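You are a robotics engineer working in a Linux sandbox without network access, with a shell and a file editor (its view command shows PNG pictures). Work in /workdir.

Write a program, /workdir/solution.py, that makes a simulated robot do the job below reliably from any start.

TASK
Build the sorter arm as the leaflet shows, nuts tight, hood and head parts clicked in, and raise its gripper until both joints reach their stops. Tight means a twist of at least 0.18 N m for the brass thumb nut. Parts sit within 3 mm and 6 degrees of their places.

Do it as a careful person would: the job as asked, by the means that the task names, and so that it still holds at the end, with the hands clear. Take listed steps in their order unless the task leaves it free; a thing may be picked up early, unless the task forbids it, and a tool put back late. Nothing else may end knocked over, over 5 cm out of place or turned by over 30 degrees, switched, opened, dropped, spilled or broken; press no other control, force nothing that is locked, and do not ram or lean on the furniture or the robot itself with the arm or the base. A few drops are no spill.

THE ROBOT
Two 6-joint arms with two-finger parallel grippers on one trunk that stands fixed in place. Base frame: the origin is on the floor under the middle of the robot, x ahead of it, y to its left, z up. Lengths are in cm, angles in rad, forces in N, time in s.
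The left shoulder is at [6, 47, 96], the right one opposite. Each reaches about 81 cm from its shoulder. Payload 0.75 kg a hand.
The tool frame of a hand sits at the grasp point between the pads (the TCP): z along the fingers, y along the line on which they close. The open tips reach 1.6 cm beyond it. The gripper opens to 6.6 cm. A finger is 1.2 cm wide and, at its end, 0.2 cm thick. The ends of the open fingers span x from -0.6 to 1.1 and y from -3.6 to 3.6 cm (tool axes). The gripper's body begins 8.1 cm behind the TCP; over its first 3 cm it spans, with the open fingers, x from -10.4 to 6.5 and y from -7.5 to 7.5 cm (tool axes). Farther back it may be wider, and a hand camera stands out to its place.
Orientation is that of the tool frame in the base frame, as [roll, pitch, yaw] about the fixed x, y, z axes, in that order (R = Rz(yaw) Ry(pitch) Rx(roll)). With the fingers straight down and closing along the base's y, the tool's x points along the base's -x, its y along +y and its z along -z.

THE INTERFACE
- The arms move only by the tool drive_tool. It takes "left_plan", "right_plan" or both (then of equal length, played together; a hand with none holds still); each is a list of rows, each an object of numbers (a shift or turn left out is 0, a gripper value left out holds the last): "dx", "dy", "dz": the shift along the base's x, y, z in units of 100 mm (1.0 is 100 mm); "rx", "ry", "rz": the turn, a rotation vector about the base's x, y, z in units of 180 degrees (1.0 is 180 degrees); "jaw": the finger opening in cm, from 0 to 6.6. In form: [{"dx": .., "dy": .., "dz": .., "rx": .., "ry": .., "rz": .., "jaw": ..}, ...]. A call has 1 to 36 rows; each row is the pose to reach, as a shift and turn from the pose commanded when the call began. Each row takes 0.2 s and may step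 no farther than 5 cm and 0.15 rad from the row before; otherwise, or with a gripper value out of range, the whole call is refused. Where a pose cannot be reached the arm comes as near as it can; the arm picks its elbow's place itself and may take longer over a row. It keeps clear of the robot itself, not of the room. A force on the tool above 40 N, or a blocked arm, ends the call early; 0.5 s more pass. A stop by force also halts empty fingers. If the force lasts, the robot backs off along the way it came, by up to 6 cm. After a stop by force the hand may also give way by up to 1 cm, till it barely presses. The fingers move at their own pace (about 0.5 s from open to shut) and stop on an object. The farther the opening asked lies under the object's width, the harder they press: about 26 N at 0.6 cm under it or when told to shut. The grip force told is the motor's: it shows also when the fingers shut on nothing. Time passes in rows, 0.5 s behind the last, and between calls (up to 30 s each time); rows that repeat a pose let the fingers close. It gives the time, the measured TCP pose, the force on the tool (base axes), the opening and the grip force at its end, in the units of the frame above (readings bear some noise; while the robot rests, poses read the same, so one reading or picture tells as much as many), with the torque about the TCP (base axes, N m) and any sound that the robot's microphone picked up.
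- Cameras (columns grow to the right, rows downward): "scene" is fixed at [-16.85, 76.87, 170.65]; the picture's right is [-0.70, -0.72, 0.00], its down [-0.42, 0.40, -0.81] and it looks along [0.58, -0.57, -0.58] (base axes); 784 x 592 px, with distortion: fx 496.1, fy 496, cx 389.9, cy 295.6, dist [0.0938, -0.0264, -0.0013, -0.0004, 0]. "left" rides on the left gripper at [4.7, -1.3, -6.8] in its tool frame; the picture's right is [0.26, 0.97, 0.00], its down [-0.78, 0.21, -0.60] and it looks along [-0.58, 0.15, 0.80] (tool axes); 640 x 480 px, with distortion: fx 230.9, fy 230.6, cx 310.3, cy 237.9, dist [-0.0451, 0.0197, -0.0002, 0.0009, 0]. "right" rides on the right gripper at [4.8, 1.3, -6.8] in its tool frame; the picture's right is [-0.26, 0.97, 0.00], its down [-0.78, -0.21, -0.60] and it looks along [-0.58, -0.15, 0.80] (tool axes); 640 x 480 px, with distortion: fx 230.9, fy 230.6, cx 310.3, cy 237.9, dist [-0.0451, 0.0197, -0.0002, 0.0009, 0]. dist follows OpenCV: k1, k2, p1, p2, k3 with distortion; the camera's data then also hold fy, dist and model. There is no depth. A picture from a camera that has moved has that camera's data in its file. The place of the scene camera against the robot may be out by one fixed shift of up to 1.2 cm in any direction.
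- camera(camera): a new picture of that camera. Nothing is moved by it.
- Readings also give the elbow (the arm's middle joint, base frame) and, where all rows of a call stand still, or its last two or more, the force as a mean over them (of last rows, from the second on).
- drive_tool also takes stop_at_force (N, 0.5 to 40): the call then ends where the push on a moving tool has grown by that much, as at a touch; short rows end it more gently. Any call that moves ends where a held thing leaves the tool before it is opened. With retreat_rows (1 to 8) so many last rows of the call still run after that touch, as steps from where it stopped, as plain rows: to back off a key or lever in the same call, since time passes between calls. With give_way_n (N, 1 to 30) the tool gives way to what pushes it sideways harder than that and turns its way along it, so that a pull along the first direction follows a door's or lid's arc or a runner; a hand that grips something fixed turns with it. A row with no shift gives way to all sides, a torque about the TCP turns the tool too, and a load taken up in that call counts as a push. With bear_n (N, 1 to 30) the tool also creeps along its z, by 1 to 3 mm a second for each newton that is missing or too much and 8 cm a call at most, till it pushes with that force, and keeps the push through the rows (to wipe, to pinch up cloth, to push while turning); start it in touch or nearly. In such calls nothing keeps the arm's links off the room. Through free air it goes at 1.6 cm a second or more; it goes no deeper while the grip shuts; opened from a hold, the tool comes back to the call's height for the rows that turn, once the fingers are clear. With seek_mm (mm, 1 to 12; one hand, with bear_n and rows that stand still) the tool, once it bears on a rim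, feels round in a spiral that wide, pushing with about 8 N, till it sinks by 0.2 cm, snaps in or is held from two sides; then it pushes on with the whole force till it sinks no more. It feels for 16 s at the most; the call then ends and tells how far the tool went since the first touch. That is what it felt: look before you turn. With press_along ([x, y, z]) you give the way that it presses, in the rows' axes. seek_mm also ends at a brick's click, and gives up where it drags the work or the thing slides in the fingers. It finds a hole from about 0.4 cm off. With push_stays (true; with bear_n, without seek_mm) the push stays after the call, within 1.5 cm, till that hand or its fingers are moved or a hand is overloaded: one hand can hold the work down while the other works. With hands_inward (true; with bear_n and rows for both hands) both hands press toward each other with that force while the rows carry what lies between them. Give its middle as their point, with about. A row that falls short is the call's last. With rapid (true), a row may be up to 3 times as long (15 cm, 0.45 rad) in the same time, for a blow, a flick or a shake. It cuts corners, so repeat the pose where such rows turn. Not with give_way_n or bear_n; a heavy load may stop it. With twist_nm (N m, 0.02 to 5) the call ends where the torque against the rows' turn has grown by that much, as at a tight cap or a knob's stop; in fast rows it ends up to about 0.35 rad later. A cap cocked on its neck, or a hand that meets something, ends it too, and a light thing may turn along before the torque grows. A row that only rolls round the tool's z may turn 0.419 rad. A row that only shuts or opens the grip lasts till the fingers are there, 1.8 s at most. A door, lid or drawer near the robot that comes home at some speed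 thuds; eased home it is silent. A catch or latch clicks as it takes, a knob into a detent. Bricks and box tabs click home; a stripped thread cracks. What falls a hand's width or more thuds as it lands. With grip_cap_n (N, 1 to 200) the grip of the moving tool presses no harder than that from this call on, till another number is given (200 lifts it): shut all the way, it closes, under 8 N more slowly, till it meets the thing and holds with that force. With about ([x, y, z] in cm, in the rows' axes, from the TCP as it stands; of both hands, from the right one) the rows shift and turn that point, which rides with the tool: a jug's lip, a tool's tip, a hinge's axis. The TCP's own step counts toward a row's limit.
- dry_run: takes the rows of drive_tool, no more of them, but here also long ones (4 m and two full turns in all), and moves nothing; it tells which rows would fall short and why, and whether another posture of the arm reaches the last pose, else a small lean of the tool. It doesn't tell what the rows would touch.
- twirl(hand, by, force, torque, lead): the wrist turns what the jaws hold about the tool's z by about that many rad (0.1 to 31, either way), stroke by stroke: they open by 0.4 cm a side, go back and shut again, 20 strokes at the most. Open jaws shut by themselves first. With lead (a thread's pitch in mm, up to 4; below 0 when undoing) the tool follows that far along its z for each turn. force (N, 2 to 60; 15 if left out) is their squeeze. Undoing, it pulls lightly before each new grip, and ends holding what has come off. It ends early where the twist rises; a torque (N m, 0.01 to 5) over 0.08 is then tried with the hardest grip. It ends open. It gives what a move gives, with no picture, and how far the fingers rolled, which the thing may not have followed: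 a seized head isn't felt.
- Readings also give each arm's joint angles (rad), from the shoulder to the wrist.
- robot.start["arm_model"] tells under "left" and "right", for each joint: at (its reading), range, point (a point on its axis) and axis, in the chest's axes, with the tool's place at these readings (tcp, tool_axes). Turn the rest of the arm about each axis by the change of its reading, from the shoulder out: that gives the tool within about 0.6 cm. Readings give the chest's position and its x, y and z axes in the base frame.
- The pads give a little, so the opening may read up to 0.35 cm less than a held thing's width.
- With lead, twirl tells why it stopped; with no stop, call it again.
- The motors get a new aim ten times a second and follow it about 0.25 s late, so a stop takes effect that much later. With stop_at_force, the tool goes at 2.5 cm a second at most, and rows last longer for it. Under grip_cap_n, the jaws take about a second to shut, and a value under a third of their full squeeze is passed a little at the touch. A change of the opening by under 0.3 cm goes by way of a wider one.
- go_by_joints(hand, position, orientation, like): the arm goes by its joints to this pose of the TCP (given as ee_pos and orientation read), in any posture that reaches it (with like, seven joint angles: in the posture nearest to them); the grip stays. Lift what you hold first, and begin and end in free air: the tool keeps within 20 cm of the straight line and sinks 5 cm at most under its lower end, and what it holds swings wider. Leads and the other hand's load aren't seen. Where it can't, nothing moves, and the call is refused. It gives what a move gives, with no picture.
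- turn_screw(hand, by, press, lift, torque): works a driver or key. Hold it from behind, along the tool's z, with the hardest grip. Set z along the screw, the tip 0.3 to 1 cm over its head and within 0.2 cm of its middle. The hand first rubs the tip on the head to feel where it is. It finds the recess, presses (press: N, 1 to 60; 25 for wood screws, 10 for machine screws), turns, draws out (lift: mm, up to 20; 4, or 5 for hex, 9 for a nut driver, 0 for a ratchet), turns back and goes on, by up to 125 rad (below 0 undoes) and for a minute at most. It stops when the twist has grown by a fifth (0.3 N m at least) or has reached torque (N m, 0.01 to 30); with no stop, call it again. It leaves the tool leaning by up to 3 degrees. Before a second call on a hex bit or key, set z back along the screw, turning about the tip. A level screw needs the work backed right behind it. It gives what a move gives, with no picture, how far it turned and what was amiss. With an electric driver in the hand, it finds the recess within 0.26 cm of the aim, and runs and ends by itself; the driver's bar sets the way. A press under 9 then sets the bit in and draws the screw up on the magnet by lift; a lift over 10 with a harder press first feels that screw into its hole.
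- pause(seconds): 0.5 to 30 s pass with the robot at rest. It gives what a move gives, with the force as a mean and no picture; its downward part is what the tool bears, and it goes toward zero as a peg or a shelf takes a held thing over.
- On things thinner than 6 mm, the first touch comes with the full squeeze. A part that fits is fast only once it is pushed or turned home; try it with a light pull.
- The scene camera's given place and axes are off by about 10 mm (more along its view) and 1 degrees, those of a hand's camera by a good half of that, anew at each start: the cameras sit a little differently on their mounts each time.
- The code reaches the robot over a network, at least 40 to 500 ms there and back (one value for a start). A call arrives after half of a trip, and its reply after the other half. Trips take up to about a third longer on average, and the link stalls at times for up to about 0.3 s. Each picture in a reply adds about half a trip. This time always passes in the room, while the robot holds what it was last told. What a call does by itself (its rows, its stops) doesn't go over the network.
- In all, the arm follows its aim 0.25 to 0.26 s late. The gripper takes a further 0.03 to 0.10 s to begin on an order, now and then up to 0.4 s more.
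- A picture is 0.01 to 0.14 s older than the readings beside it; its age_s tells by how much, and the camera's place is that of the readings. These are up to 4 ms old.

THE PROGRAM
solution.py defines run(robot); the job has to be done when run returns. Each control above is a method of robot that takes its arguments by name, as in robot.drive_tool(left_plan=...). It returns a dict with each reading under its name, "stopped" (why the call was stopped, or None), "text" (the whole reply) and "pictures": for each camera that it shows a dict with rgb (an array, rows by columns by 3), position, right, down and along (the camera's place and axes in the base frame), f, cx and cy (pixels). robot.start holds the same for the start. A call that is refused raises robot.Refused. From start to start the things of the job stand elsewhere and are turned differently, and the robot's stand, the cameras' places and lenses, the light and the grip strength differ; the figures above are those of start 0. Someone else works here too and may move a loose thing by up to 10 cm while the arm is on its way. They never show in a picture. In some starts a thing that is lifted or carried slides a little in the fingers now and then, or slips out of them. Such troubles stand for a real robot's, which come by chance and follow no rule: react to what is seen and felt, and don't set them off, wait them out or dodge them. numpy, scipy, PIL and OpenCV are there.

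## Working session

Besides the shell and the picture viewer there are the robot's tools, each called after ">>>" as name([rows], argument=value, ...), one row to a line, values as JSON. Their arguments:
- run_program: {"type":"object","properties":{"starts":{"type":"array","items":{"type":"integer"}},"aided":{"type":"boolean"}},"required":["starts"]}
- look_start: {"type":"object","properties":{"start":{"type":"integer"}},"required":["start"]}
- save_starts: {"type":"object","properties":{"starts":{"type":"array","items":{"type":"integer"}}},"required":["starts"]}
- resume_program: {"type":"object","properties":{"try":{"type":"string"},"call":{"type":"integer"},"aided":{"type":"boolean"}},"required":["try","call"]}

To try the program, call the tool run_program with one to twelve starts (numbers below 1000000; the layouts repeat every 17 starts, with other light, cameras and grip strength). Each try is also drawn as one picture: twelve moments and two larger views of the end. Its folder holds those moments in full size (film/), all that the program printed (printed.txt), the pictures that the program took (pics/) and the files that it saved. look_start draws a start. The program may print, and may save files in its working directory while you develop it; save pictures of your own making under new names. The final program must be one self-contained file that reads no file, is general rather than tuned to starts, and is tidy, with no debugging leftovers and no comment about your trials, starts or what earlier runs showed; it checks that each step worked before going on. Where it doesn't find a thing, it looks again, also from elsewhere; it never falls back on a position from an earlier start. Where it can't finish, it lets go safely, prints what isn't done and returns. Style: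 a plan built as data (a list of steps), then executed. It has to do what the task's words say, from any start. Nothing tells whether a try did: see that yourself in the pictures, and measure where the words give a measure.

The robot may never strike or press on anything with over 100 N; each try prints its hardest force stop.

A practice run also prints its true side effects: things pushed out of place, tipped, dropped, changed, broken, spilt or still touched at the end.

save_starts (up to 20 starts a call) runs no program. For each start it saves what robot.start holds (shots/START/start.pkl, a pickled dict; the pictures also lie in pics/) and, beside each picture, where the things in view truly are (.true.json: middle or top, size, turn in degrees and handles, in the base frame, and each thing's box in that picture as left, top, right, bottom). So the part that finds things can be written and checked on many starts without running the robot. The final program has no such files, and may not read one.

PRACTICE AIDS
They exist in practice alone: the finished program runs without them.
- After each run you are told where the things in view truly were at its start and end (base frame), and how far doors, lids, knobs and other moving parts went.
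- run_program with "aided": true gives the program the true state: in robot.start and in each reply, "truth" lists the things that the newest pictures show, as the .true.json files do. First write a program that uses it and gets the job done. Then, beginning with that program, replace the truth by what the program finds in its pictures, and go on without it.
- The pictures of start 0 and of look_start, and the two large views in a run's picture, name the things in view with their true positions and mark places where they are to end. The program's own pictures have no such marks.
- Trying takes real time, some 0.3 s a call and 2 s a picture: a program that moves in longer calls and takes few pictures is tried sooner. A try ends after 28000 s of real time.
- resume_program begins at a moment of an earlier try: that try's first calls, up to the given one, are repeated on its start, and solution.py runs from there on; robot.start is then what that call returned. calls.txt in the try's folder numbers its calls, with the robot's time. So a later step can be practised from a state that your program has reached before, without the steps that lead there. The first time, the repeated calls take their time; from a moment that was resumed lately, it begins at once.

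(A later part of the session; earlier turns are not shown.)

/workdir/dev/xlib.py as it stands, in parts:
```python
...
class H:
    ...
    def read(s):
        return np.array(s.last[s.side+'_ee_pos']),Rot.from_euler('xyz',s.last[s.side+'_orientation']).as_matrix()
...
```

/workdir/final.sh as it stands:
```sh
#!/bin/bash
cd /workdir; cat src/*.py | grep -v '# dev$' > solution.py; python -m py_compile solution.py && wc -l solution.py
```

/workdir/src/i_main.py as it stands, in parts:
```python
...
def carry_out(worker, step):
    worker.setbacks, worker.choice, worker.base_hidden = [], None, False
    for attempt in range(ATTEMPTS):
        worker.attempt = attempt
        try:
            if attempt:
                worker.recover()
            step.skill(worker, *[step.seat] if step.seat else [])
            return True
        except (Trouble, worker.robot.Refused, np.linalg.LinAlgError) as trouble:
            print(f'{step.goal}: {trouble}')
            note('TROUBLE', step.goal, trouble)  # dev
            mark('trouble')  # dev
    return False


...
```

```bash
cd /workdir; sed -i 's/worker.robot.Refused, np.linalg.LinAlgError) as trouble/worker.robot.Refused, ValueError) as trouble/' src/i_main.py; ./final.sh; python -m pyflakes solution.py 2>&1 | head; cat src/a_kin.py src/b_solid.py
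```

```text
2433 solution.py
python3.13: No module named pyflakes
import functools
import itertools
import math
from collections import Counter
from dataclasses import dataclass, replace

import cv2
import numpy as np
from scipy.spatial import cKDTree
from scipy.spatial.transform import Rotation

DEG = math.pi / 180
UP = np.array([0, 0, 1.0])
DOWN = np.diag([-1.0, 1.0, -1.0])


# ---------------------------------------------------------------- rigid motions

def rot(vector):
    """Rotation matrix of a rotation vector."""
    return cv2.Rodrigues(np.asarray(vector, float).reshape(3, 1).copy())[0]


def rotvec(matrix):
    return Rotation.from_matrix(matrix[:3, :3]).as_rotvec()


def rot_x(a):
    c, s = math.cos(a), math.sin(a)
    return np.array([[1, 0, 0], [0, c, -s], [0, s, c]])


def rot_y(a):
    c, s = math.cos(a), math.sin(a)
    return np.array([[c, 0, s], [0, 1, 0], [-s, 0, c]])


def rot_z(a):
    c, s = math.cos(a), math.sin(a)
    return np.array([[c, -s, 0], [s, c, 0], [0, 0, 1]])


def pose(place=(0, 0, 0), axes=None):
    result = np.eye(4)
    result[:3, 3] = place
    if axes is not None:
        result[:3, :3] = axes
    return result


def inv(frame):
    return pose(-frame[:3, :3].T @ frame[:3, 3], frame[:3, :3].T)


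def apply(frame, points):
    return np.asarray(points, float) @ frame[:3, :3].T + frame[:3, 3]


def shifted(frame, by):
    return pose(frame[:3, 3] + by, frame[:3, :3])


def raised(frame, height):
    return shifted(frame, height * UP)


def nudged(frame, step):
    """The frame shifted by step[:3] and turned about its own origin by step[3:] (outer axes)."""
    return pose(frame[:3, 3] + step[:3], rot(step[3:]) @ frame[:3, :3])


def difference(frame, reference):
    """The step that nudges reference into frame."""
    return np.r_[frame[:3, 3] - reference[:3, 3], rotvec(frame[:3, :3] @ reference[:3, :3].T)]


def yaw_of(frame):
    return math.atan2(frame[1, 0], frame[0, 0])


def tilt_of(frame):
    return math.acos(max(-1.0, min(1.0, frame[2, 2])))


def norm(vector):
    return float(np.linalg.norm(vector))


def unit(vectors):
    vectors = np.asarray(vectors, float)
    return vectors / np.maximum(np.linalg.norm(vectors, axis=-1, keepdims=True), 1e-12)


# ---------------------------------------------------------------- arm kinematics

UPPER_ARM, ELBOW_SKEW, FOREARM, HAND = 30.594, 0.1974, 30.0, 20.0
JOINT_LOW = np.array([-3.05, -1.81, 0.04, -3.05, -1.83, -3.05])
JOINT_HIGH = np.array([3.05, 1.22, 2.6, 3.05, 2.19, 3.05])


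class Chain:
    """Waist, shoulder, elbow and a three-joint wrist; the left arm mirrors the right one."""

    def __init__(self, shoulder, sign):
        self.shoulder = np.array(shoulder, float)
        self.sign = sign

    def links(self, q):
        """Tool pose, and a point on each joint's axis and that axis."""
        s = self.sign
        waist = rot_z(s * q[0])
        elbow = self.shoulder + UPPER_ARM * waist @ rot_y(q[1] + ELBOW_SKEW)[:, 2]
        forearm = waist @ rot_y(q[1] + q[2]) @ rot_z(s * q[3])
        wrist = elbow + FOREARM * forearm[:, 2]
        hand = forearm @ rot_y(q[4]) @ rot_z(s * q[5])
        points = np.array([self.shoulder, self.shoulder, elbow, wrist, wrist, wrist])
        axes = np.array([s * waist[:, 2], waist[:, 1], waist[:, 1], s * forearm[:, 2], forearm[:, 1], s * hand[:, 2]])
        return pose(wrist + HAND * hand[:, 2], hand), points, axes

    def forward(self, q):
        return self.links(q)[0]

    def jacobian(self, q):
        tool, points, axes = self.links(q)
        return np.c_[np.cross(axes, tool[:3, 3] - points), axes].T

    def stretch(self, tool):
        """Distance from the shoulder to the wrist."""
        return norm(tool[:3, 3] - HAND * tool[:3, 2] - self.shoulder)

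    def inverse(self, tool, near=None):
        """Joint angles with the elbow up and the wrist bent forward; out of reach the arm points at the place."""
        x, y, z = tool[:3, 3] - HAND * tool[:3, 2] - self.shoulder
        span = min(math.sqrt(x * x + y * y + z * z), UPPER_ARM + FOREARM - 1e-6)
        bend = math.acos(max(-1.0, (span ** 2 - UPPER_ARM ** 2 - FOREARM ** 2) / (2 * UPPER_ARM * FOREARM)))
        lean = math.atan2(math.hypot(x, y), z) - math.atan2(FOREARM * math.sin(bend), UPPER_ARM + FOREARM * math.cos(bend))
        heading = math.atan2(y, x)
        m = (rot_z(heading) @ rot_y(lean + bend)).T @ tool[:3, :3]
        q = np.array([self.sign * heading, lean - ELBOW_SKEW, bend + ELBOW_SKEW, self.sign * math.atan2(m[1, 2], m[0, 2]),
                      math.acos(min(1.0, max(-1.0, m[2, 2]))), self.sign * math.atan2(m[2, 1], -m[2, 0])])
        if near is not None:
            q[[3, 5]] += 2 * math.pi * np.round((near - q)[[3, 5]] / (2 * math.pi))
        return q


# ---------------------------------------------------------------- solids made of convex pieces

NOTHING, PLAIN, METAL, WOOD, ORANGE, BRASS, BLACK, WHITE, BLUE, GREEN, YELLOW, RED, GLASS, FINGER, HOLE, KNURL = range(16)


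def rectangle(x, y, z):
    return np.array([(x[0], y[0], z), (x[1], y[0], z), (x[1], y[1], z), (x[0], y[1], z)], float)


def box(material, x, y, z):
    """A piece is (material, one end's outline, the other end's outline, whether its sides are round).
    A single number for x or y is half the width about zero."""
    x, y = [(-a, a) if np.isscalar(a) else a for a in (x, y)]
    return material, rectangle(x, y, z[0]), rectangle(x, y, z[1]), False


def bevelled(material, x, y, height, bevel):
    def level(inset, z):
        a, b, c = x - inset, y - inset, bevel - 0.5 * inset
        return np.array([(a, b - c, z), (a - c, b, z), (c - a, b, z), (-a, b - c, z),
                         (-a, c - b, z), (c - a, -b, z), (a - c, -b, z), (a, c - b, z)])
    levels = level(bevel, 0), level(0, bevel), level(0, height - bevel), level(bevel, height)
    return [(material, low, high, False) for low, high in zip(levels, levels[1:])]


def slab(material, outline, axis, span):
    """A convex outline in the two other axes, drawn out along one axis."""
    return material, *[np.insert(np.array(outline, float), axis, level, axis=1) for level in span], False


def rod(material, start, end, radius, sides=16):
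    start, end = np.array(start, float), np.array(end, float)
    along = unit(end - start)
    first = unit(np.cross(along, (0, 1, 0) if abs(along[1]) < 0.9 else (1, 0, 0)))
    angles = np.arange(sides)[:, None] * 2 * math.pi / sides
    ring = (np.cos(angles) * first + np.sin(angles) * np.cross(along, first)) / math.cos(math.pi / sides) ** 0.67
    return material, start + radius * ring, end + radius * ring, True


def peg(material, x, y, z, radius, sides=16):
    return rod(material, (x, y, z[0]), (x, y, z[1]), radius, sides)


def moved(frame, pieces):
    return [(material, apply(frame, a), apply(frame, b), smooth) for material, a, b, smooth in pieces]


class Solid:
    def __init__(self, pieces):
        self.pieces = pieces
        corners, normals, anchors, edges, starts = [], [], [], [], []
        for index, (_, a, b, smooth) in enumerate(pieces):
            n, v, f = len(a), len(corners), len(normals)
            middle = (a.mean(0) + b.mean(0)) / 2
            sides = np.cross(np.roll(b, -1, 0) - a, b - np.roll(a, -1, 0))
            caps = [np.cross(e - e.mean(0), np.roll(e, -1, 0) - e.mean(0)).sum(0) for e in (a, b)]
            points = np.r_[a, a[:1], b[:1]]
            outward = unit(np.r_[sides, caps])
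            outward *= np.sign(((points - middle) * outward).sum(1))[:, None]
            starts.append(f)
            corners += [*a, *b]
            normals += list(outward)
            anchors += list(points)
            for i in range(n):
                j = (i + 1) % n
                edges += [(v + i, v + j, f + i, f + n, index, 0), (v + n + i, v + n + j, f + i, f + n + 1, index, 0),
                          (v + j, v + n + j, f + i, f + j, index, smooth)]
        self.corners, self.normals, self.edges = np.array(corners), np.array(normals), np.array(edges, int)
        self.offsets = (self.normals * anchors).sum(1)
        self.starts = np.array(starts)
        self.counts = np.diff(np.r_[self.starts, len(normals)])
        self.materials = np.array([p[0] for p in pieces])
        clouds = [np.r_[p[1], p[2]] for p in pieces]
        self.middles = np.array([(c.min(0) + c.max(0)) / 2 for c in clouds])
        self.radii = np.array([np.linalg.norm(c - m, axis=1).max() for c, m in zip(clouds, self.middles)])
        self.low, self.high = self.corners.min(0), self.corners.max(0)

    def planes(self, index):
        span = slice(self.starts[index], self.starts[index] + self.counts[index])
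        return self.normals[span], self.offsets[span]

    def cast(self, origin, rays):
        """Distance along each unit ray to the first piece that it meets, and that piece (-1: none)."""
        depth, piece = np.full(len(rays), np.inf), np.full(len(rays), -1)
        to = self.middles - origin
        along = rays @ to.T
        near = (to * to).sum(1) - along * np.abs(along) < self.radii ** 2
        for index in np.flatnonzero(near.any(0)):
            chosen = np.flatnonzero(near[:, index])
            normals, offsets = self.planes(index)
            rate = normals @ rays[chosen].T
            reach = (offsets - normals @ origin)[:, None] / np.where(rate == 0, 1e-12, rate)
            enter = np.where(rate < 0, reach, 0).max(0)
            hit = (enter < np.where(rate >= 0, reach, np.inf).min(0)) & (enter < depth[chosen])
            depth[chosen[hit]], piece[chosen[hit]] = enter[hit], index
        return depth, piece

    def distance(self, points, within=3.0):
        """How far each point lies outside the solid (a lower bound, at most within)."""
        result = np.full(len(points), float(within))
        close = np.flatnonzero(((points > self.low - within) & (points < self.high + within)).all(1))
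        if len(close):
            points = points[close]
            square = (points ** 2).sum(1)[:, None] - 2 * points @ self.middles.T + (self.middles ** 2).sum(1)
            near = square < (self.radii + within) ** 2
            for index in np.flatnonzero(near.any(0)):
                chosen = np.flatnonzero(near[:, index])
                normals, offsets = self.planes(index)
                gap = (normals @ points[chosen].T - offsets[:, None]).max(0)
                result[close[chosen]] = np.minimum(result[close[chosen]], gap)
        return result

    def points(self):
        """Points along all edges and in the middle of each piece, for clearance checks."""
        spacing = 0.6
        a, b = self.corners[self.edges[:, 0]], self.corners[self.edges[:, 1]]
        counts = np.ceil(np.linalg.norm(b - a, axis=1) / spacing).astype(int) + 1
        points = np.concatenate([np.linspace(p, q, n) for p, q, n in zip(a, b, counts)])
        return np.r_[self.middles, points[np.unique(np.round(points / (0.6 * spacing)), axis=0, return_index=True)[1]]]


def gap_between(solid, frame, other, within):
    """The clearance (at most within) between a solid at that pose in the other's frame, and the other."""
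    corners = apply(frame, solid.corners)
    if (corners.min(0) > other.high + within).any() or (corners.max(0) < other.low - within).any():
        return within
    return min(other.distance(apply(frame, solid.points), within).min(), solid.distance(apply(inv(frame), other.points), within).min())


def cast_all(things, rays):
    """things: (solid, pose in the camera's frame). Gives depth, material and the number of the thing."""
    depth, material, which = np.full(len(rays), np.inf), np.zeros(len(rays), int), np.full(len(rays), -1)
    for number, (solid, frame) in enumerate(things):
        reach, piece = solid.cast(inv(frame)[:3, 3], rays @ frame[:3, :3])
        nearer = reach < depth
        depth[nearer], material[nearer], which[nearer] = reach[nearer], solid.materials[piece[nearer]], number
    return depth, material, which
```

```bash
cd /workdir; cat src/c_models.py; sed -n 1,169p src/d_vision.py; sed -n 200,230p src/d_vision.py
```

```text
# ---------------------------------------------------------------- the hand, the kit's base and its parts

def finger_pieces():
    def wedge(outline, thickness):
        inner = np.array([(x, 0.1 * (TIP - z), z) for x, z in outline])
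        return FINGER, inner, inner + [(0, thickness(z), 0) for _, z in outline], False
    return [wedge([(0.03, TIP), (1.03, TIP), (2.16, -3.9), (-2.41, -5.1)], lambda z: 0.165 + 0.318 * (TIP - z)),
            wedge([(1.9, -3.55), (2.69, -4.26), (2.93, -4.7), (2.93, -5.1), (2.64, -5.55), (2.08, -5.75), (-1.8, -5.8),
                   (-2.26, -5.55), (-2.41, -5.1)], lambda z: 1.87),
            box(FINGER, (-1.71, 2.08), (0.76, 2.6), (-8.1, -5.8))]


@functools.lru_cache(maxsize=64)
def fingers(gap):
    one = moved(pose((0, gap / 2, 0)), finger_pieces())
    return Solid(one + moved(pose(axes=np.diag([1, -1, 1])), one))


@functools.lru_cache(maxsize=64)
def padded_fingers(gap):
    return Solid(fingers(gap).pieces + [box(FINGER, 0.6, (s * gap / 2, s * (gap / 2 + 0.2)), (0, TIP)) for s in (1, -1)])


TIP, WIDE_OPEN = 1.6, 6.6
HAND_BODY = Solid([box(FINGER, (-1.9, 2.4), 7.6, (-11.2, -8.1)), box(FINGER, (4.2, 6.5), 2.2, (-9.6, -7.0)),
                   box(FINGER, (1.7, 6.0), 2.0, (-13.5, -9.6)), box(FINGER, (-7.0, 1.7), 1.8, (-15.0, -11.2)),
                   slab(FINGER, [(-8.4, -10.0), (-10.4, -10.4), (-12.7, -13.0), (-11.0, -15.5), (-6.3, -15.0), (-6.3, -11.4)], 1, (-2.4, 2.4)),
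                   peg(FINGER, 0, 0, (-24, -15), 4.2, 8)])


def wall(axis, inner, outward, span, z, thickness=0.27):
    """A pocket's wall with its lead-in."""
    outer = inner + outward * thickness
    return slab(ORANGE, [(inner, z[0]), (outer, z[0]), (outer, z[1] - 0.08), (inner + outward * 0.255, z[1]), (inner, z[1] - 0.24)],
                axis, span)


def pocket(x, y, half_x, half_y, z):
    return [piece for s in (1, -1) for piece in (wall(1, x + s * half_x, s, (y - half_y - 0.27, y + half_y + 0.27), z),
                                                 wall(0, y + s * half_y, s, (x - half_x - 0.27, x + half_x + 0.27), z))]


# The base's frame: origin under the middle of its board, FEET above the desk; x toward the head, z up.
DESK, FEET = 75.0, 0.6
BOARD_TOP, DECK_TOP, POST_TOP, HEAD_TOP = 1.5, 6.7, 9.25, 9.2
TURRET_X, ARM_Y, POST_X, POST_Y, PAD_X, FRONT_Y = -8.75, 1.0, 5.25, 5.82, 2.29, -6.0
SHOULDER_PIVOT, ELBOW_PIVOT = np.array([TURRET_X, ARM_Y, 10.2]), np.array([1.25, ARM_Y, 18.6])
JOINT_RANGES, HEAD_MIDDLE = np.array([30, 25]) * DEG, np.array([13.5, ARM_Y, 10.0])
TUBE_AXIS, TUBE_RADIUS = unit((0.62, 0, -0.785)), 0.95


def base_pieces():
    x, y = TURRET_X, ARM_Y
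    pieces = [box(WOOD, 18.25, 9, (0, BOARD_TOP)), box(WOOD, (12, 13.9), (y - 1, y + 1), (BOARD_TOP, HEAD_TOP - 0.4)),
              box(METAL, (x - 4.4, x + 4.4), (y - 4.66, y + 4.66), (DECK_TOP - 0.4, DECK_TOP)),
              peg(PLAIN, x, y, (BOARD_TOP, DECK_TOP - 0.4), 4.0),
              box(ORANGE, (PAD_X - 3.31, PAD_X + 3.31), (FRONT_Y - 2.11, FRONT_Y + 2.11), (BOARD_TOP, 1.9)),
              *pocket(-15.35, 0, 1.09, 2.1, (BOARD_TOP, 3.4)), *pocket(11.76, FRONT_Y, 3.53, 1.77, (BOARD_TOP, 2.31))]
    for s in (1, -1):
        pieces += [box(METAL, (x - 6.02, x + 6.02), (y + s * 4.66, y + s * 7.82), (DECK_TOP - 0.4, DECK_TOP)),
                   wall(0, y + s * 7.49, s, (x - 2.57, x + 2.57), (DECK_TOP, 7.43), 0.32),
                   slab(PLAIN, [(x - 2.7, DECK_TOP), (x + 2.7, DECK_TOP), (x + 2, 11.5), (x + 1, 12.6), (x, 12.85), (x - 1, 12.6),
                                (x - 2, 11.5)], 1, (y + s * 1.9, y + s * 2.25)),
                   peg(BRASS, PAD_X + s * 2.5, FRONT_Y + s * 1.2, (1.9, 2.4), 0.34, 10),
                   peg(BRASS, PAD_X + s * 2.5, FRONT_Y + s * 1.2, (2.4, 2.87), 0.17, 10)]
        for u, top in ((-1, 10.5), (1, 10.1)):
            pieces += [wall(1, x + u * 2.57, u, (y + s * near, y + s * far), (DECK_TOP, 7.92), 0.49)
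                       for near, far in ((4.24, 7.52), (3.02, 3.71))]
            pieces += [peg(METAL, x + u * POST_X, y + s * POST_Y, (DECK_TOP, POST_TOP), 0.6),
                       peg(METAL, x + u * POST_X, y + s * POST_Y, (POST_TOP, top), 0.29, 10)]
    return pieces


def upper_arm_pieces():
    outline = [(TURRET_X - 1.6, 10), (TURRET_X + 1, 8.9), (2.5, 17.5), (2.9, 18.9), (1.9, 20.1), (0.3, 19.8), (TURRET_X - 1.1, 11.4)]
    return [slab(PLAIN, outline, 1, (ARM_Y + s * 1.4, ARM_Y + s * 1.85)) for s in (1, -1)]


def forearm_pieces():
    pieces = [rod(PLAIN, ELBOW_PIVOT - 1.3 * TUBE_AXIS, ELBOW_PIVOT + 11.2 * TUBE_AXIS, 1.15),
              box(METAL, (6.9, 18.05), (ARM_Y - 1.9, ARM_Y + 1.9), (HEAD_TOP - 0.4, HEAD_TOP))]
    pieces += [box(PLAIN, (7.2, 8.9), (ARM_Y + s * 1.2, ARM_Y + s * 1.5), (HEAD_TOP, 11.1)) for s in (1, -1)]
    for x, half_x, half_y in ((10.6, 0.78, 1.53), (13.21, 0.73, 1.34), (16.23, 1.33, 1.63)):
        pieces += pocket(x, ARM_Y, half_x, half_y, (HEAD_TOP, 9.88))
    return pieces


def lifted(shares):
    """How the upper arm and the forearm have moved once their joints have gone these shares of the way to their stops."""
    upper, fore = (pose(pivot) @ pose(axes=rot_y(-angle)) @ pose(-pivot)
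                   for pivot, angle in zip((SHOULDER_PIVOT, ELBOW_PIVOT), shares * JOINT_RANGES))
    return upper, upper @ fore


def base_solid(shares):
    upper, fore = lifted(shares)
    return Solid(base_pieces() + moved(upper, upper_arm_pieces()) + moved(fore, forearm_pieces()))


BASE = base_solid(0)


# A part's frame: origin under the middle of its body, z up, x and y as the base's when it is in place.
def banded_servo(x, y, band, levels, ears, label):
    return [box(material, x, y, z) for material, z in zip((BLACK, band, BLACK), zip(levels, levels[1:]))] + [
        box(BLACK, *ears), box(METAL, x + 0.01, *label)]


def claw_pieces():
    outlines = ([(1.3, 0.63), (1.3, 1.35), (3.6, 2.09), (3.6, 1.41)], [(5.75, 0.42), (5.75, 0.77), (3.6, 2.09), (3.6, 1.41)])
    return [box(BLACK, 1.27, 1.54, (0, 2.1))] + [
        slab(METAL, np.array(outline) * (1, s), 2, (1.0, 1.7)) for outline in outlines for s in (1, -1)]


SHAPES = {
    'battery': bevelled(BLUE, 3.5, 1.68, 2.0, 0.14) + [box(WHITE, 2.63, 1.23, (1.9, 2.01))],
    'turret servo': banded_servo(0.99, 2.0, RED, (0, 0.9, 2.56, 3.65), (0.84, 2.7, (2.78, 3.03)), (1.44, (1.0, 2.3))) + [
        peg(WHITE, 0, 1.0, (4.1, 4.6), 1.15), peg(WHITE, 0, 1.0, (4.6, 6.0), 0.72)],
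    'large servo': [box(BLACK, 2.49, 2.19, (0, 2.5)), box(BLACK, 3.3, (1.13, 1.41), (0.22, 2.28)),
                    box(WHITE, 1.8, (-0.91, 0.6), (2.4, 2.51)), rod(METAL, (1.27, 2.6, 1.25), (1.27, 2.98, 1.25), 1.0)],
    'strap': [box(ORANGE, 6.2, 0.89, (0, 0.6))] + [peg(HOLE, s * POST_X, 0, (0.5, 0.605), 0.37, 10) for s in (1, -1)],
    'thumb nut': [peg(BRASS, 0, 0, (1.3, 1.405), 1.26, 24), peg(KNURL, 0, 0, (0.3, 1.4), 1.27, 24), peg(BRASS, 0, 0, (0.295, 0.4), 1.26, 24),
                  peg(KNURL, 0, 0, (0, 0.3), 0.68), peg(HOLE, 0, 0, (-0.01, 1.41), 0.35, 10)],
    'servo board': [box(GREEN, 3.0, 1.79, (0, 0.16)), box(METAL, 0.9, 0.79, (0.16, 1.6)),
                    box(BLUE, (-2.81, -1.91), (0.02, 1.61), (0.16, 1.03)), box(BLACK, (1.41, 2.78), (-1.6, -0.96), (0.16, 0.9))] + [
        peg(HOLE, s * 2.5, s * 1.19, (0.06, 0.165), 0.23, 8) for s in (1, -1)],
    'hood': [box(GLASS, 3.6, 2.4, (0, 3.0))],
    'wrist servo': banded_servo(0.75, 1.48, BLUE, (0, 0.66, 1.97, 2.65), (0.61, 1.8, (2.02, 2.22)), (1.07, (0.75, 1.76))) + [
        peg(WHITE, 0, 0.74, (2.95, 3.2), 0.65)],
    'wrist camera': [box(YELLOW, 0.67, 1.27, (0, 4.44)), rod(HOLE, (0.67, 0, 3.58), (1.19, 0, 3.58), 0.58)],
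    'claw': claw_pieces(),
}


@dataclass(frozen=True)
class Grip:
    """Where a part may be pinched: the closing line's yaw (degrees), the width there and spots for the fingertips."""
    yaws: tuple
    width: float
    spots: tuple
    lean: int = 45
    cost: float = 0.0
    play: float = 0.2


@dataclass(frozen=True)
class Posture:
    """A way for a part to lie: the side that faces up is tilt away from its top, toward heading (degrees).
    To be turned over, it is pinched across the heading: (width, spot, play) for each place."""
    heading: float = 0.0
    tilt: float = 0.0
    pinches: tuple = ()

    @property
    def axes(self):
        return rot_y(-self.tilt * DEG) @ rot_z(-self.heading * DEG)

    @property
    def up(self):
        return self.axes[2]


UPRIGHT, HALF_TURN = Posture(), pose(axes=rot_z(math.pi))


class Kind:
    """A kind of part. It looks and fits the same after 1 / folds of a turn; it is spotted by its colour.
    Falls are the postures it may topple into. Turned on its head about the height waist, it looks nearly the same."""

    def __init__(self, name, colour, folds, grips, number=1, falls=(), waist=None):
        self.name, self.colour, self.folds, self.grips, self.number = name, colour, folds, grips, number
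        self.postures, self.twins = (UPRIGHT, *falls), [HALF_TURN] * (folds == 1)
        self.flips = [pose((0, 0, 2 * waist), rot_y(math.pi)) @ turn for turn in (pose(), *self.twins)] if waist else []
        self.solid = Solid(SHAPES[name])
        self.core = self.solid.middles[self.solid.materials == colour][0]
        self.radius = float(np.linalg.norm(self.solid.corners - self.core, axis=1).max())

    def height_of(self, points, posture):
        """How high points in the part's frame are above what it lies on."""
        return points @ posture.up - (self.solid.corners @ posture.up).min()

    def lying(self, posture, step):
        """The poses in that posture on the ground over the origin, step degrees of yaw apart."""
        frame = pose() if posture is UPRIGHT else inv(pose(posture.pinches[0][1], posture.axes.T))
        frame = raised(frame, -apply(frame, self.solid.corners)[:, 2].min())
        return [pose(axes=rot_z(yaw * DEG)) @ frame for yaw in np.arange(0, 360 if posture.tilt % 180 else 360 / self.folds, step)]

    def righted(self, posture):
        """The next posture on the way to upright."""
        return max((other for other in self.postures if other.tilt < posture.tilt - 45), key=lambda other: other.tilt)


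def opposite_falls(heading, tilt, *pinches):
    return [Posture(heading + turn, tilt, pinches) for turn in (0, 180)]


KINDS = {kind.name: kind for kind in (
    Kind('battery', BLUE, 2, [Grip((90,), 3.36, ((0, 0, 1.0),))]),
    Kind('turret servo', BLACK, 1, [Grip((0,), 1.98, ((0, -0.5, 2.0),)), Grip((90,), 5.4, ((0, 0, 1.6),)),
                                    Grip((0, 45, 90, 135), 1.44, ((0, 1.0, 5.15),), cost=4.0, play=0.85)],
         falls=opposite_falls(0, 89, (5.4, (0, 0, 2.6), 0.2), (1.44, (0, 1.0, 5.55), 0.95)) + opposite_falls(90, 76, (1.98, (0, 0, 1.9), 0.2))),
    Kind('large servo', BLACK, 1, [Grip((0,), 4.98, ((0, -0.3, 1.4), (0, -1.0, 1.4), (0, -1.6, 1.4)))], number=2),
    Kind('strap', ORANGE, 2, [Grip((90,), 1.78, ((0, 0, 0.08),), lean=30)], number=2),
    Kind('thumb nut', BRASS, 36, [Grip((0, 30, 60, 90, 120, 150), 2.54, ((0, 0, 0.45),), lean=15)], number=2,
         falls=[Posture(0, tilt, ((2.54, (0, 0, 0.85), 0.2),)) for tilt in (90, 180)], waist=0.85),
    Kind('servo board', GREEN, 1, [Grip((0,), 1.8, ((0, 0, 0.5),)), Grip((90,), 1.58, ((0, 0, 0.5),))]),
    Kind('hood', GLASS, 2, [Grip((90,), 4.8, tuple((x, 0, 2.0) for x in (0, -2.0, 2.0, -2.7, 2.7)))]),
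    Kind('wrist servo', BLACK, 1, [Grip((0,), 1.5, ((0, 0, 1.2),)), Grip((90,), 3.6, ((0, 0, 1.4),), cost=1.0)],
         falls=opposite_falls(0, 90, (3.6, (0, 0, 1.9), 0.2)) + opposite_falls(90, 81, (1.5, (0, 0, 1.4), 0.2))),
    Kind('wrist camera', YELLOW, 1, [Grip((90,), 2.56, ((0, 0, 2.4),))],
         falls=[Posture(heading, tilt, ((2.56, (0, 0, 2.2), 0.2),)) for heading, tilt in ((0, 90), (180, 80), (0, 180))] + opposite_falls(
             90, 90, (1.34, (0, 0, 1.2), 0.55)), waist=2.22),
    Kind('claw', BLACK, 1, [Grip((90,), 3.08, ((0, 0, 0.9),))]))}


@dataclass(frozen=True)
class Seat:
    """A part's place on the base. It meets its guides at the height entry, and is safely between them below sunk."""
    kind: str
    place: tuple
    entry: float
    sunk: float
    yaw: float = 0.0
    threaded: bool = False
    clicks: bool = False

    @property
    def frame(self):
        return pose(self.place, rot_z(self.yaw * DEG))


BATTERY_BAY = Seat('battery', (11.76, FRONT_Y, BOARD_TOP), 0.81, 0.4)
TURRET_POCKET = Seat('turret servo', (-15.35, 0, BOARD_TOP), 1.9, 0.7)
CRADLES = [Seat('large servo', (TURRET_X, ARM_Y + s * 5.25, DECK_TOP), 1.22, 0.4, 90 + s * 90) for s in (1, -1)]
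STRAP_POSTS = [Seat('strap', (TURRET_X, ARM_Y + s * POST_Y, POST_TOP), 1.25, 0.45) for s in (1, -1)]
STUDS = [Seat('thumb nut', (TURRET_X - POST_X, ARM_Y + s * POST_Y, POST_TOP + 0.6), 0.65, 0.8, threaded=True) for s in (1, -1)]
BOARD_PINS = Seat('servo board', (PAD_X, FRONT_Y, 2.4), 0.47, 0.25)
HOOD_PAD = Seat('hood', (PAD_X, FRONT_Y, BOARD_TOP), 2.5, 0.3, clicks=True)
HEAD_POCKETS = [Seat(kind, (x, ARM_Y, HEAD_TOP), 0.68, 0.35, clicks=True)
                for kind, x in (('wrist servo', 10.6), ('wrist camera', 13.21), ('claw', 16.23))]


# ---------------------------------------------------------------- pictures and model fitting

def ramp(value, zero, one):
    return np.clip((value - zero) / (one - zero), 0, 1)


def darkness(light):
    return ramp(np.log(light + 0.03), 0.2, -2.0)


def golden(warm, sunny):
    return ramp(sunny, 0.20, 0.90) * ramp(warm, 0.58, 0.38) * ramp(warm, -0.45, -0.20)


# How much a colour looks like a material, from warm = log(R/G), sunny = log(G/B) and light (the desk: 0, 0, 1).
LOOKS = {
    ORANGE: lambda warm, sunny, light: ramp(warm, 0.17, 0.68) * ramp(sunny, 0.15, 0.55),
    BRASS: lambda warm, sunny, light: golden(warm, sunny) * ramp(light, 0.1, 0.6),
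    KNURL: lambda warm, sunny, light: golden(warm, sunny),
    YELLOW: lambda warm, sunny, light: golden(warm, sunny) * ramp(light, 0.1, 0.4),
    RED: lambda warm, sunny, light: ramp(warm, 0.35, 0.80) * ramp(sunny, 0.90, 0.50),
    BLUE: lambda warm, sunny, light: ramp(sunny, -0.25, -0.65) * ramp(warm, 0.0, -0.20),
    GREEN: lambda warm, sunny, light: ramp(warm, -0.20, -0.65) * ramp(sunny, -0.15, 0.15),
    BLACK: lambda warm, sunny, light: ramp(np.log(light + 0.03), -0.35, -2.0) * ramp(np.hypot(warm, sunny), 1.05, 0.7),
    HOLE: lambda warm, sunny, light: 1.3 * darkness(light),
    WHITE: lambda warm, sunny, light: ramp(light, 0.40, 0.75) * ramp(np.hypot(warm, sunny), 0.45, 0.25),
    GLASS: lambda warm, sunny, light: ramp(warm, -0.03, -0.10) * ramp(light, 0.2, 0.3) * ramp(np.hypot(warm, sunny), 0.75, 0.55),
}


class Picture:
    """Geometry works in the camera's frame and in ideal picture coordinates (x/z, y/z)."""

    def __init__(self, data, tint=None):
        self.rgb = cv2.GaussianBlur(data['rgb'].astype(np.float32), (0, 0), 0.6)
        self.focal = float(data['f'])
        self.matrix = np.array([[data['f'], 0, data['cx']], [0, data.get('fy', data['f']), data['cy']], [0, 0, 1.0]])
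        self.distortion = np.array(data.get('dist', np.zeros(5)), float)
        self.size = np.array(self.rgb.shape[1::-1])
        red, green, blue = np.moveaxis(np.log(self.rgb + 8), 2, 0)
        bright = self.rgb.max(2)
        warm, sunny, level = red - green, green - blue, np.percentile(bright[::4, ::4], 85)
        if tint is None:
            desk = (bright > 0.6 * level) & (bright < 245) & (np.hypot(warm, sunny) < 0.55)
            tint = (np.median(warm[desk]), np.median(sunny[desk])) if desk.any() else (0, 0)
        self.tint = tint
        burnt = self.rgb > 248
        if level > 248:
            gains = np.exp([tint[0] + tint[1], tint[1], 0])
            level = np.percentile((self.rgb[::4, ::4] * gains.max() / gains).max(2), 85)

        def untinted(ratio, cast, above, below):
            return np.where(np.where(ratio < cast, burnt[..., above], burnt[..., below]), np.float32(0), ratio - np.float32(cast))

        self.colours = untinted(warm, tint[0], 0, 1), untinted(sunny, tint[1], 1, 2), bright / np.float32(level)
        self.maps = {}

    def looks(self, material):
        if material not in self.maps:
            self.maps[material] = LOOKS[material](*self.colours).astype(np.float32)
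        return self.maps[material]

    def pixels(self, ideal):
        x, y = ideal[..., 0], ideal[..., 1]
        k1, k2, p1, p2, k3 = self.distortion
        r2 = np.minimum(x * x + y * y, 5.0)
        gain = 1 + r2 * (k1 + r2 * (k2 + r2 * k3))
        x, y = x * gain + 2 * p1 * x * y + p2 * (r2 + 2 * x * x), y * gain + p1 * (r2 + 2 * y * y) + 2 * p2 * x * y
        return np.stack([x * self.matrix[0, 0] + self.matrix[0, 2], y * self.matrix[1, 1] + self.matrix[1, 2]], -1)

    def rays(self, pixels):
        ideal = cv2.undistortPoints(np.asarray(pixels, float).reshape(-1, 1, 2), self.matrix, self.distortion)
        return rays_of(ideal.reshape(-1, 2))

    def shows(self, points, margin=4):
        at = self.pixels(ideal_of(points))
        return (points[:, 2] > 1) & ((at >= margin) & (at <= self.size - 1 - margin)).all(1)


def ideal_of(points):
    return points[:, :2] / np.maximum(points[:, 2:], 1e-3)


def rays_of(ideal):
    return unit(np.c_[ideal, np.ones(len(ideal))])


def sample(image, pixels):
    pixels = pixels.astype(np.float32)
    return cv2.remap(image, pixels[..., 0], pixels[..., 1], cv2.INTER_LINEAR, borderMode=cv2.BORDER_REPLICATE)


class Outline:
    """Points on the visible edges of a posed solid, with the material on either side of each."""

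    def __init__(self, picture, solid, frame, others=(), spacing=3.0):
        edges = solid.edges
        a, b = solid.corners[edges[:, 0]], solid.corners[edges[:, 1]]
        eye = inv(frame)[:3, 3]
        first, second = [((eye - a) * solid.normals[edges[:, k]]).sum(1) > 0 for k in (2, 3)]
        a, b = apply(frame, a), apply(frame, b)
        usable = np.where(edges[:, 5] > 0, first != second, first | second)
        counts = np.linalg.norm(ideal_of(a) - ideal_of(b), axis=1) * picture.focal / spacing
        counts = np.minimum(counts + (np.arange(len(counts)) * 0.618) % 1, 90).astype(int) * usable
        edge = np.repeat(np.arange(len(edges)), counts)
        share = (np.arange(len(edge)) - (np.cumsum(counts) - counts)[edge] + 0.5) / counts[edge]
        points = a[edge] + (b - a)[edge] * share[:, None]
        side = unit(np.cross(points, (b - a)[edge]))
        outward = (solid.normals[edges[edge, 2]] + solid.normals[edges[edge, 3]]) @ frame[:3, :3].T
        side *= np.where((side * outward).sum(1) < 0, -1, 1)[:, None]
        keep = np.flatnonzero(picture.shows(points))
        ideal, normal = ideal_of(points[keep]), unit(side[keep, :2])
        step = normal * 1.3 / picture.focal
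        depth, material, which = (v.reshape(3, -1) for v in cast_all(
            [(solid, frame), *others], rays_of(np.r_[ideal, ideal - step, ideal + step])))
        limit = np.linalg.norm(points[keep], axis=1) - 0.08
        covered = ((which[1:] > 0) & (depth[1:] < limit - 0.3)).any(0) | (material[1:] == FINGER).any(0) & (solid.materials[0] != FINGER)
        good = (depth[0] > limit) & ~covered & (material[1] != material[2]) & (material[1:] != PLAIN).all(0)
        good = np.flatnonzero(good)
        good = np.delete(good, cKDTree(ideal[good]).query_pairs(0.55 * spacing / picture.focal, output_type='ndarray')[:, 1])
        keep = keep[good]
        self.edge, self.share, self.normal = edge[keep], share[keep], normal[good]
        self.points = apply(inv(frame), points[keep])
        self.inner, self.outer = (np.where(m == FINGER, BLACK, m) for m in material[1:, good])
        self.telling = np.isin(self.inner, list(LOOKS)).astype(int) + np.isin(self.outer, list(LOOKS))
        self.telling[(self.inner == WHITE) & (self.outer == NOTHING) | (self.inner + self.outer == BRASS + KNURL) & np.isin(self.inner, (BRASS, KNURL))] = 0

    def contrast(self, picture, pixels):
        """Inner material's look minus outer material's look at rows of pixels, a row for each point."""
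        result = np.zeros(pixels.shape[:2], np.float32)
        for material in set(self.inner) | set(self.outer):
            if material in LOOKS:
                sign = (self.inner == material).astype(int) - (self.outer == material)
                rows = np.flatnonzero(sign * self.telling)
                if len(rows):
                    result[rows] += sign[rows, None] * sample(picture.looks(material), pixels[rows])
        return result / np.maximum(self.telling, 1)[:, None]

    def measure(self, picture, frame, reach):
        """Offset (px) along each normal of the edge in the picture, and how good a match that edge is."""
        ideal = ideal_of(apply(frame, self.points))
        steps = np.arange(-reach - 2, reach + 3)
        pixels = picture.pixels(ideal[:, None] + self.normal[:, None] * steps[:, None] / picture.focal)
        colour = sample(picture.rgb, pixels)
        slope = np.linalg.norm(colour[:, 2:] - colour[:, :-2], axis=2)
        before, here, after = slope[:, :-2], slope[:, 1:-1], slope[:, 2:]
        contrast = self.contrast(picture, pixels)
        match = np.clip(1.5 * (contrast[:, :-4] - contrast[:, 4:]), 0, 1)
        match[self.telling == 0] = 0.3 if reach <= 3 else 0.15 if reach <= 6 else 0
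        quality = match * ramp(here / (colour[:, 2:-2].max(2) + 60), 0.03, 0.11) * ((here >= before) & (here > after))
        best = (quality * np.exp(-0.7 * (steps[2:-2] / reach) ** 2)).argmax(1)
        rows = np.arange(len(best))
        before, here, after = before[rows, best], here[rows, best], after[rows, best]
        fraction = np.clip(0.5 * (after - before) / np.maximum(2 * here - before - after, 1e-3), -0.5, 0.5)
        return best - reach + fraction, quality[rows, best]

    def best_shift(self, picture, frame, reach, step=2):
        """The shift in the picture (px) at which the materials match best, and the mean match there."""
        axis = np.arange(-reach, reach + 1, step)
        shifts = np.stack(np.meshgrid(axis, axis), -1).reshape(-1, 2)
        ideal = ideal_of(apply(frame, self.points))
        sides = [self.contrast(picture, picture.pixels(ideal + self.normal * k / picture.focal)[:, None] + shifts) for k in (-2, 2)]
        score = (sides[0] - sides[1]).sum(0) / max(np.count_nonzero(self.telling), 1)
        best = (score * (1 - 0.1 * (shifts ** 2).sum(1) / reach ** 2)).argmax()
        return shifts[best], float(score[best])


    def solve(self, picture, outline, offset, weight, tolerance):
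        target = (ideal_of(apply(self.frame, outline.points)) * outline.normal).sum(1) * picture.focal + offset
        axes = self.hinge[:3, :3]
        for turn in range(5):
            points = apply(self.frame, outline.points)
            along = (ideal_of(points) * outline.normal).sum(1)
            error = target - along * picture.focal
            rate = np.c_[outline.normal, -along] * (picture.focal / points[:, 2:])
            arm = points - apply(self.hinge, self.step[:3])
            slopes = np.c_[rate @ axes, np.cross(arm, rate) @ axes]
            weighted = slopes.T * (0.6 * weight / (1 + (error / (tolerance * max(1, 3 - turn))) ** 2) ** 2)
            self.information = weighted @ slopes + self.prior
            change = np.linalg.solve(self.information, weighted @ error - self.prior @ self.step)
            self.step = np.r_[self.step[:3] + change[:3], rotvec(rot(change[3:]) @ rot(self.step[3:]))]
            self.frame = self.placed()
        return error - slopes @ change

    def doubt(self, point):
        """Standard deviation, along the hinge's axes, of a point given in the camera's frame."""
        arm = apply(inv(self.hinge), point) - self.step[:3]
        slopes = np.c_[np.eye(3), np.cross(np.eye(3), arm).T]
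        return np.sqrt(np.diag(slopes @ np.linalg.inv(self.information) @ slopes.T))
```

```bash
cd /workdir; cat > dev/unused.py <<'E'
import ast,re,collections
src=open('/workdir/solution.py').read(); t=ast.parse(src)
loads=collections.Counter(); 
for n in ast.walk(t):
    if isinstance(n,ast.Name) and isinstance(n.ctx,ast.Load): loads[n.id]+=1
    if isinstance(n,ast.Attribute) and isinstance(n.ctx,ast.Load): loads[n.attr]+=1
for n in ast.walk(t):
    if isinstance(n,(ast.FunctionDef,ast.ClassDef)) and not loads[n.name] and not n.name.startswith('__'): print('unused def',n.name,n.lineno)
    if isinstance(n,ast.Attribute) and isinstance(n.ctx,ast.Store) and not loads[n.attr]: print('unused attr',n.attr,n.lineno)
    if isinstance(n,(ast.Import,ast.ImportFrom)):
        for a in n.names:
            if not loads[a.asname or a.name]: print('unused import',a.name)
for n in t.body:
    if isinstance(n,ast.Assign):
        for x in ast.walk(n):
            if isinstance(x,ast.Name) and isinstance(x.ctx,ast.Store) and not loads[x.id]: print('unused const',x.id)
    if isinstance(n,ast.ClassDef):
        for s in n.body:
            if isinstance(s,ast.AnnAssign) and not loads[s.target.id]: print('unused field',n.name,s.target.id)
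for f in ast.walk(t):
    if isinstance(f,ast.FunctionDef):
        L={n.id for n in ast.walk(f) if isinstance(n,ast.Name) and isinstance(n.ctx,ast.Load)}
        for n in ast.walk(f):
            if isinstance(n,ast.Name) and isinstance(n.ctx,ast.Store) and n.id not in L and n.id!='_': print('unused local',f.name,n.id,n.lineno)
        for a in f.args.args:
            if a.arg not in L and a.arg!='self': print('unused arg',f.name,a.arg)
import builtins
defined={n.id for n in ast.walk(t) if isinstance(n,ast.Name) and isinstance(n.ctx,ast.Store)}|{n.name for n in ast.walk(t) if isinstance(n,(ast.FunctionDef,ast.ClassDef))}|{a.arg for n in ast.walk(t) if isinstance(n,ast.arguments) for a in n.args+[x for x in (n.vararg,n.kwarg) if x]}|{a.asname or a.name for n in ast.walk(t) if isinstance(n,(ast.Import,ast.ImportFrom)) for a in n.names}|{n.name for n in ast.walk(t) if isinstance(n,ast.ExceptHandler)}
for n in ast.walk(t):
    if isinstance(n,ast.Name) and n.id not in defined and not hasattr(builtins,n.id): print('UNDEFINED',n.id,n.lineno)
print('longest lines',sorted(map(len,src.split('\n')))[-8:], 'over 140:',sum(len(l)>140 for l in src.split('\n')))
E
python dev/unused.py; grep -n "# dev" src/*.py | wc -l; grep -n "#" solution.py | grep -v "# ------"
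```

```text
unused import Counter
unused def rot_x 28
unused def run 2426
unused def jacobian 123
unused const TUBE_RADIUS
unused local sight_work held 2053
longest lines [142, 143, 143, 144, 149, 150, 153, 156] over 140: 11
39
328:# The base's frame: origin under the middle of its board, FEET above the desk; x toward the head, z up.
388:# A part's frame: origin under the middle of its body, z up, x and y as the base's when it is in place.
542:# How much a colour looks like a material, from warm = log(R/G), sunny = log(G/B) and light (the desk: 0, 0, 1).
1808:# Poses to look from: (ahead, aside, heading, lean), for the base from the robot and for the parts from the base.
1816:# Twists as read at the wrist, which adds about 0.03 N m of its own friction.
1863:    # -- getting about
1882:    # -- finding things
2000:    # -- taking and placing
2178:    # -- fastening
2315:    # -- raising
2359:    # -- after trouble
```

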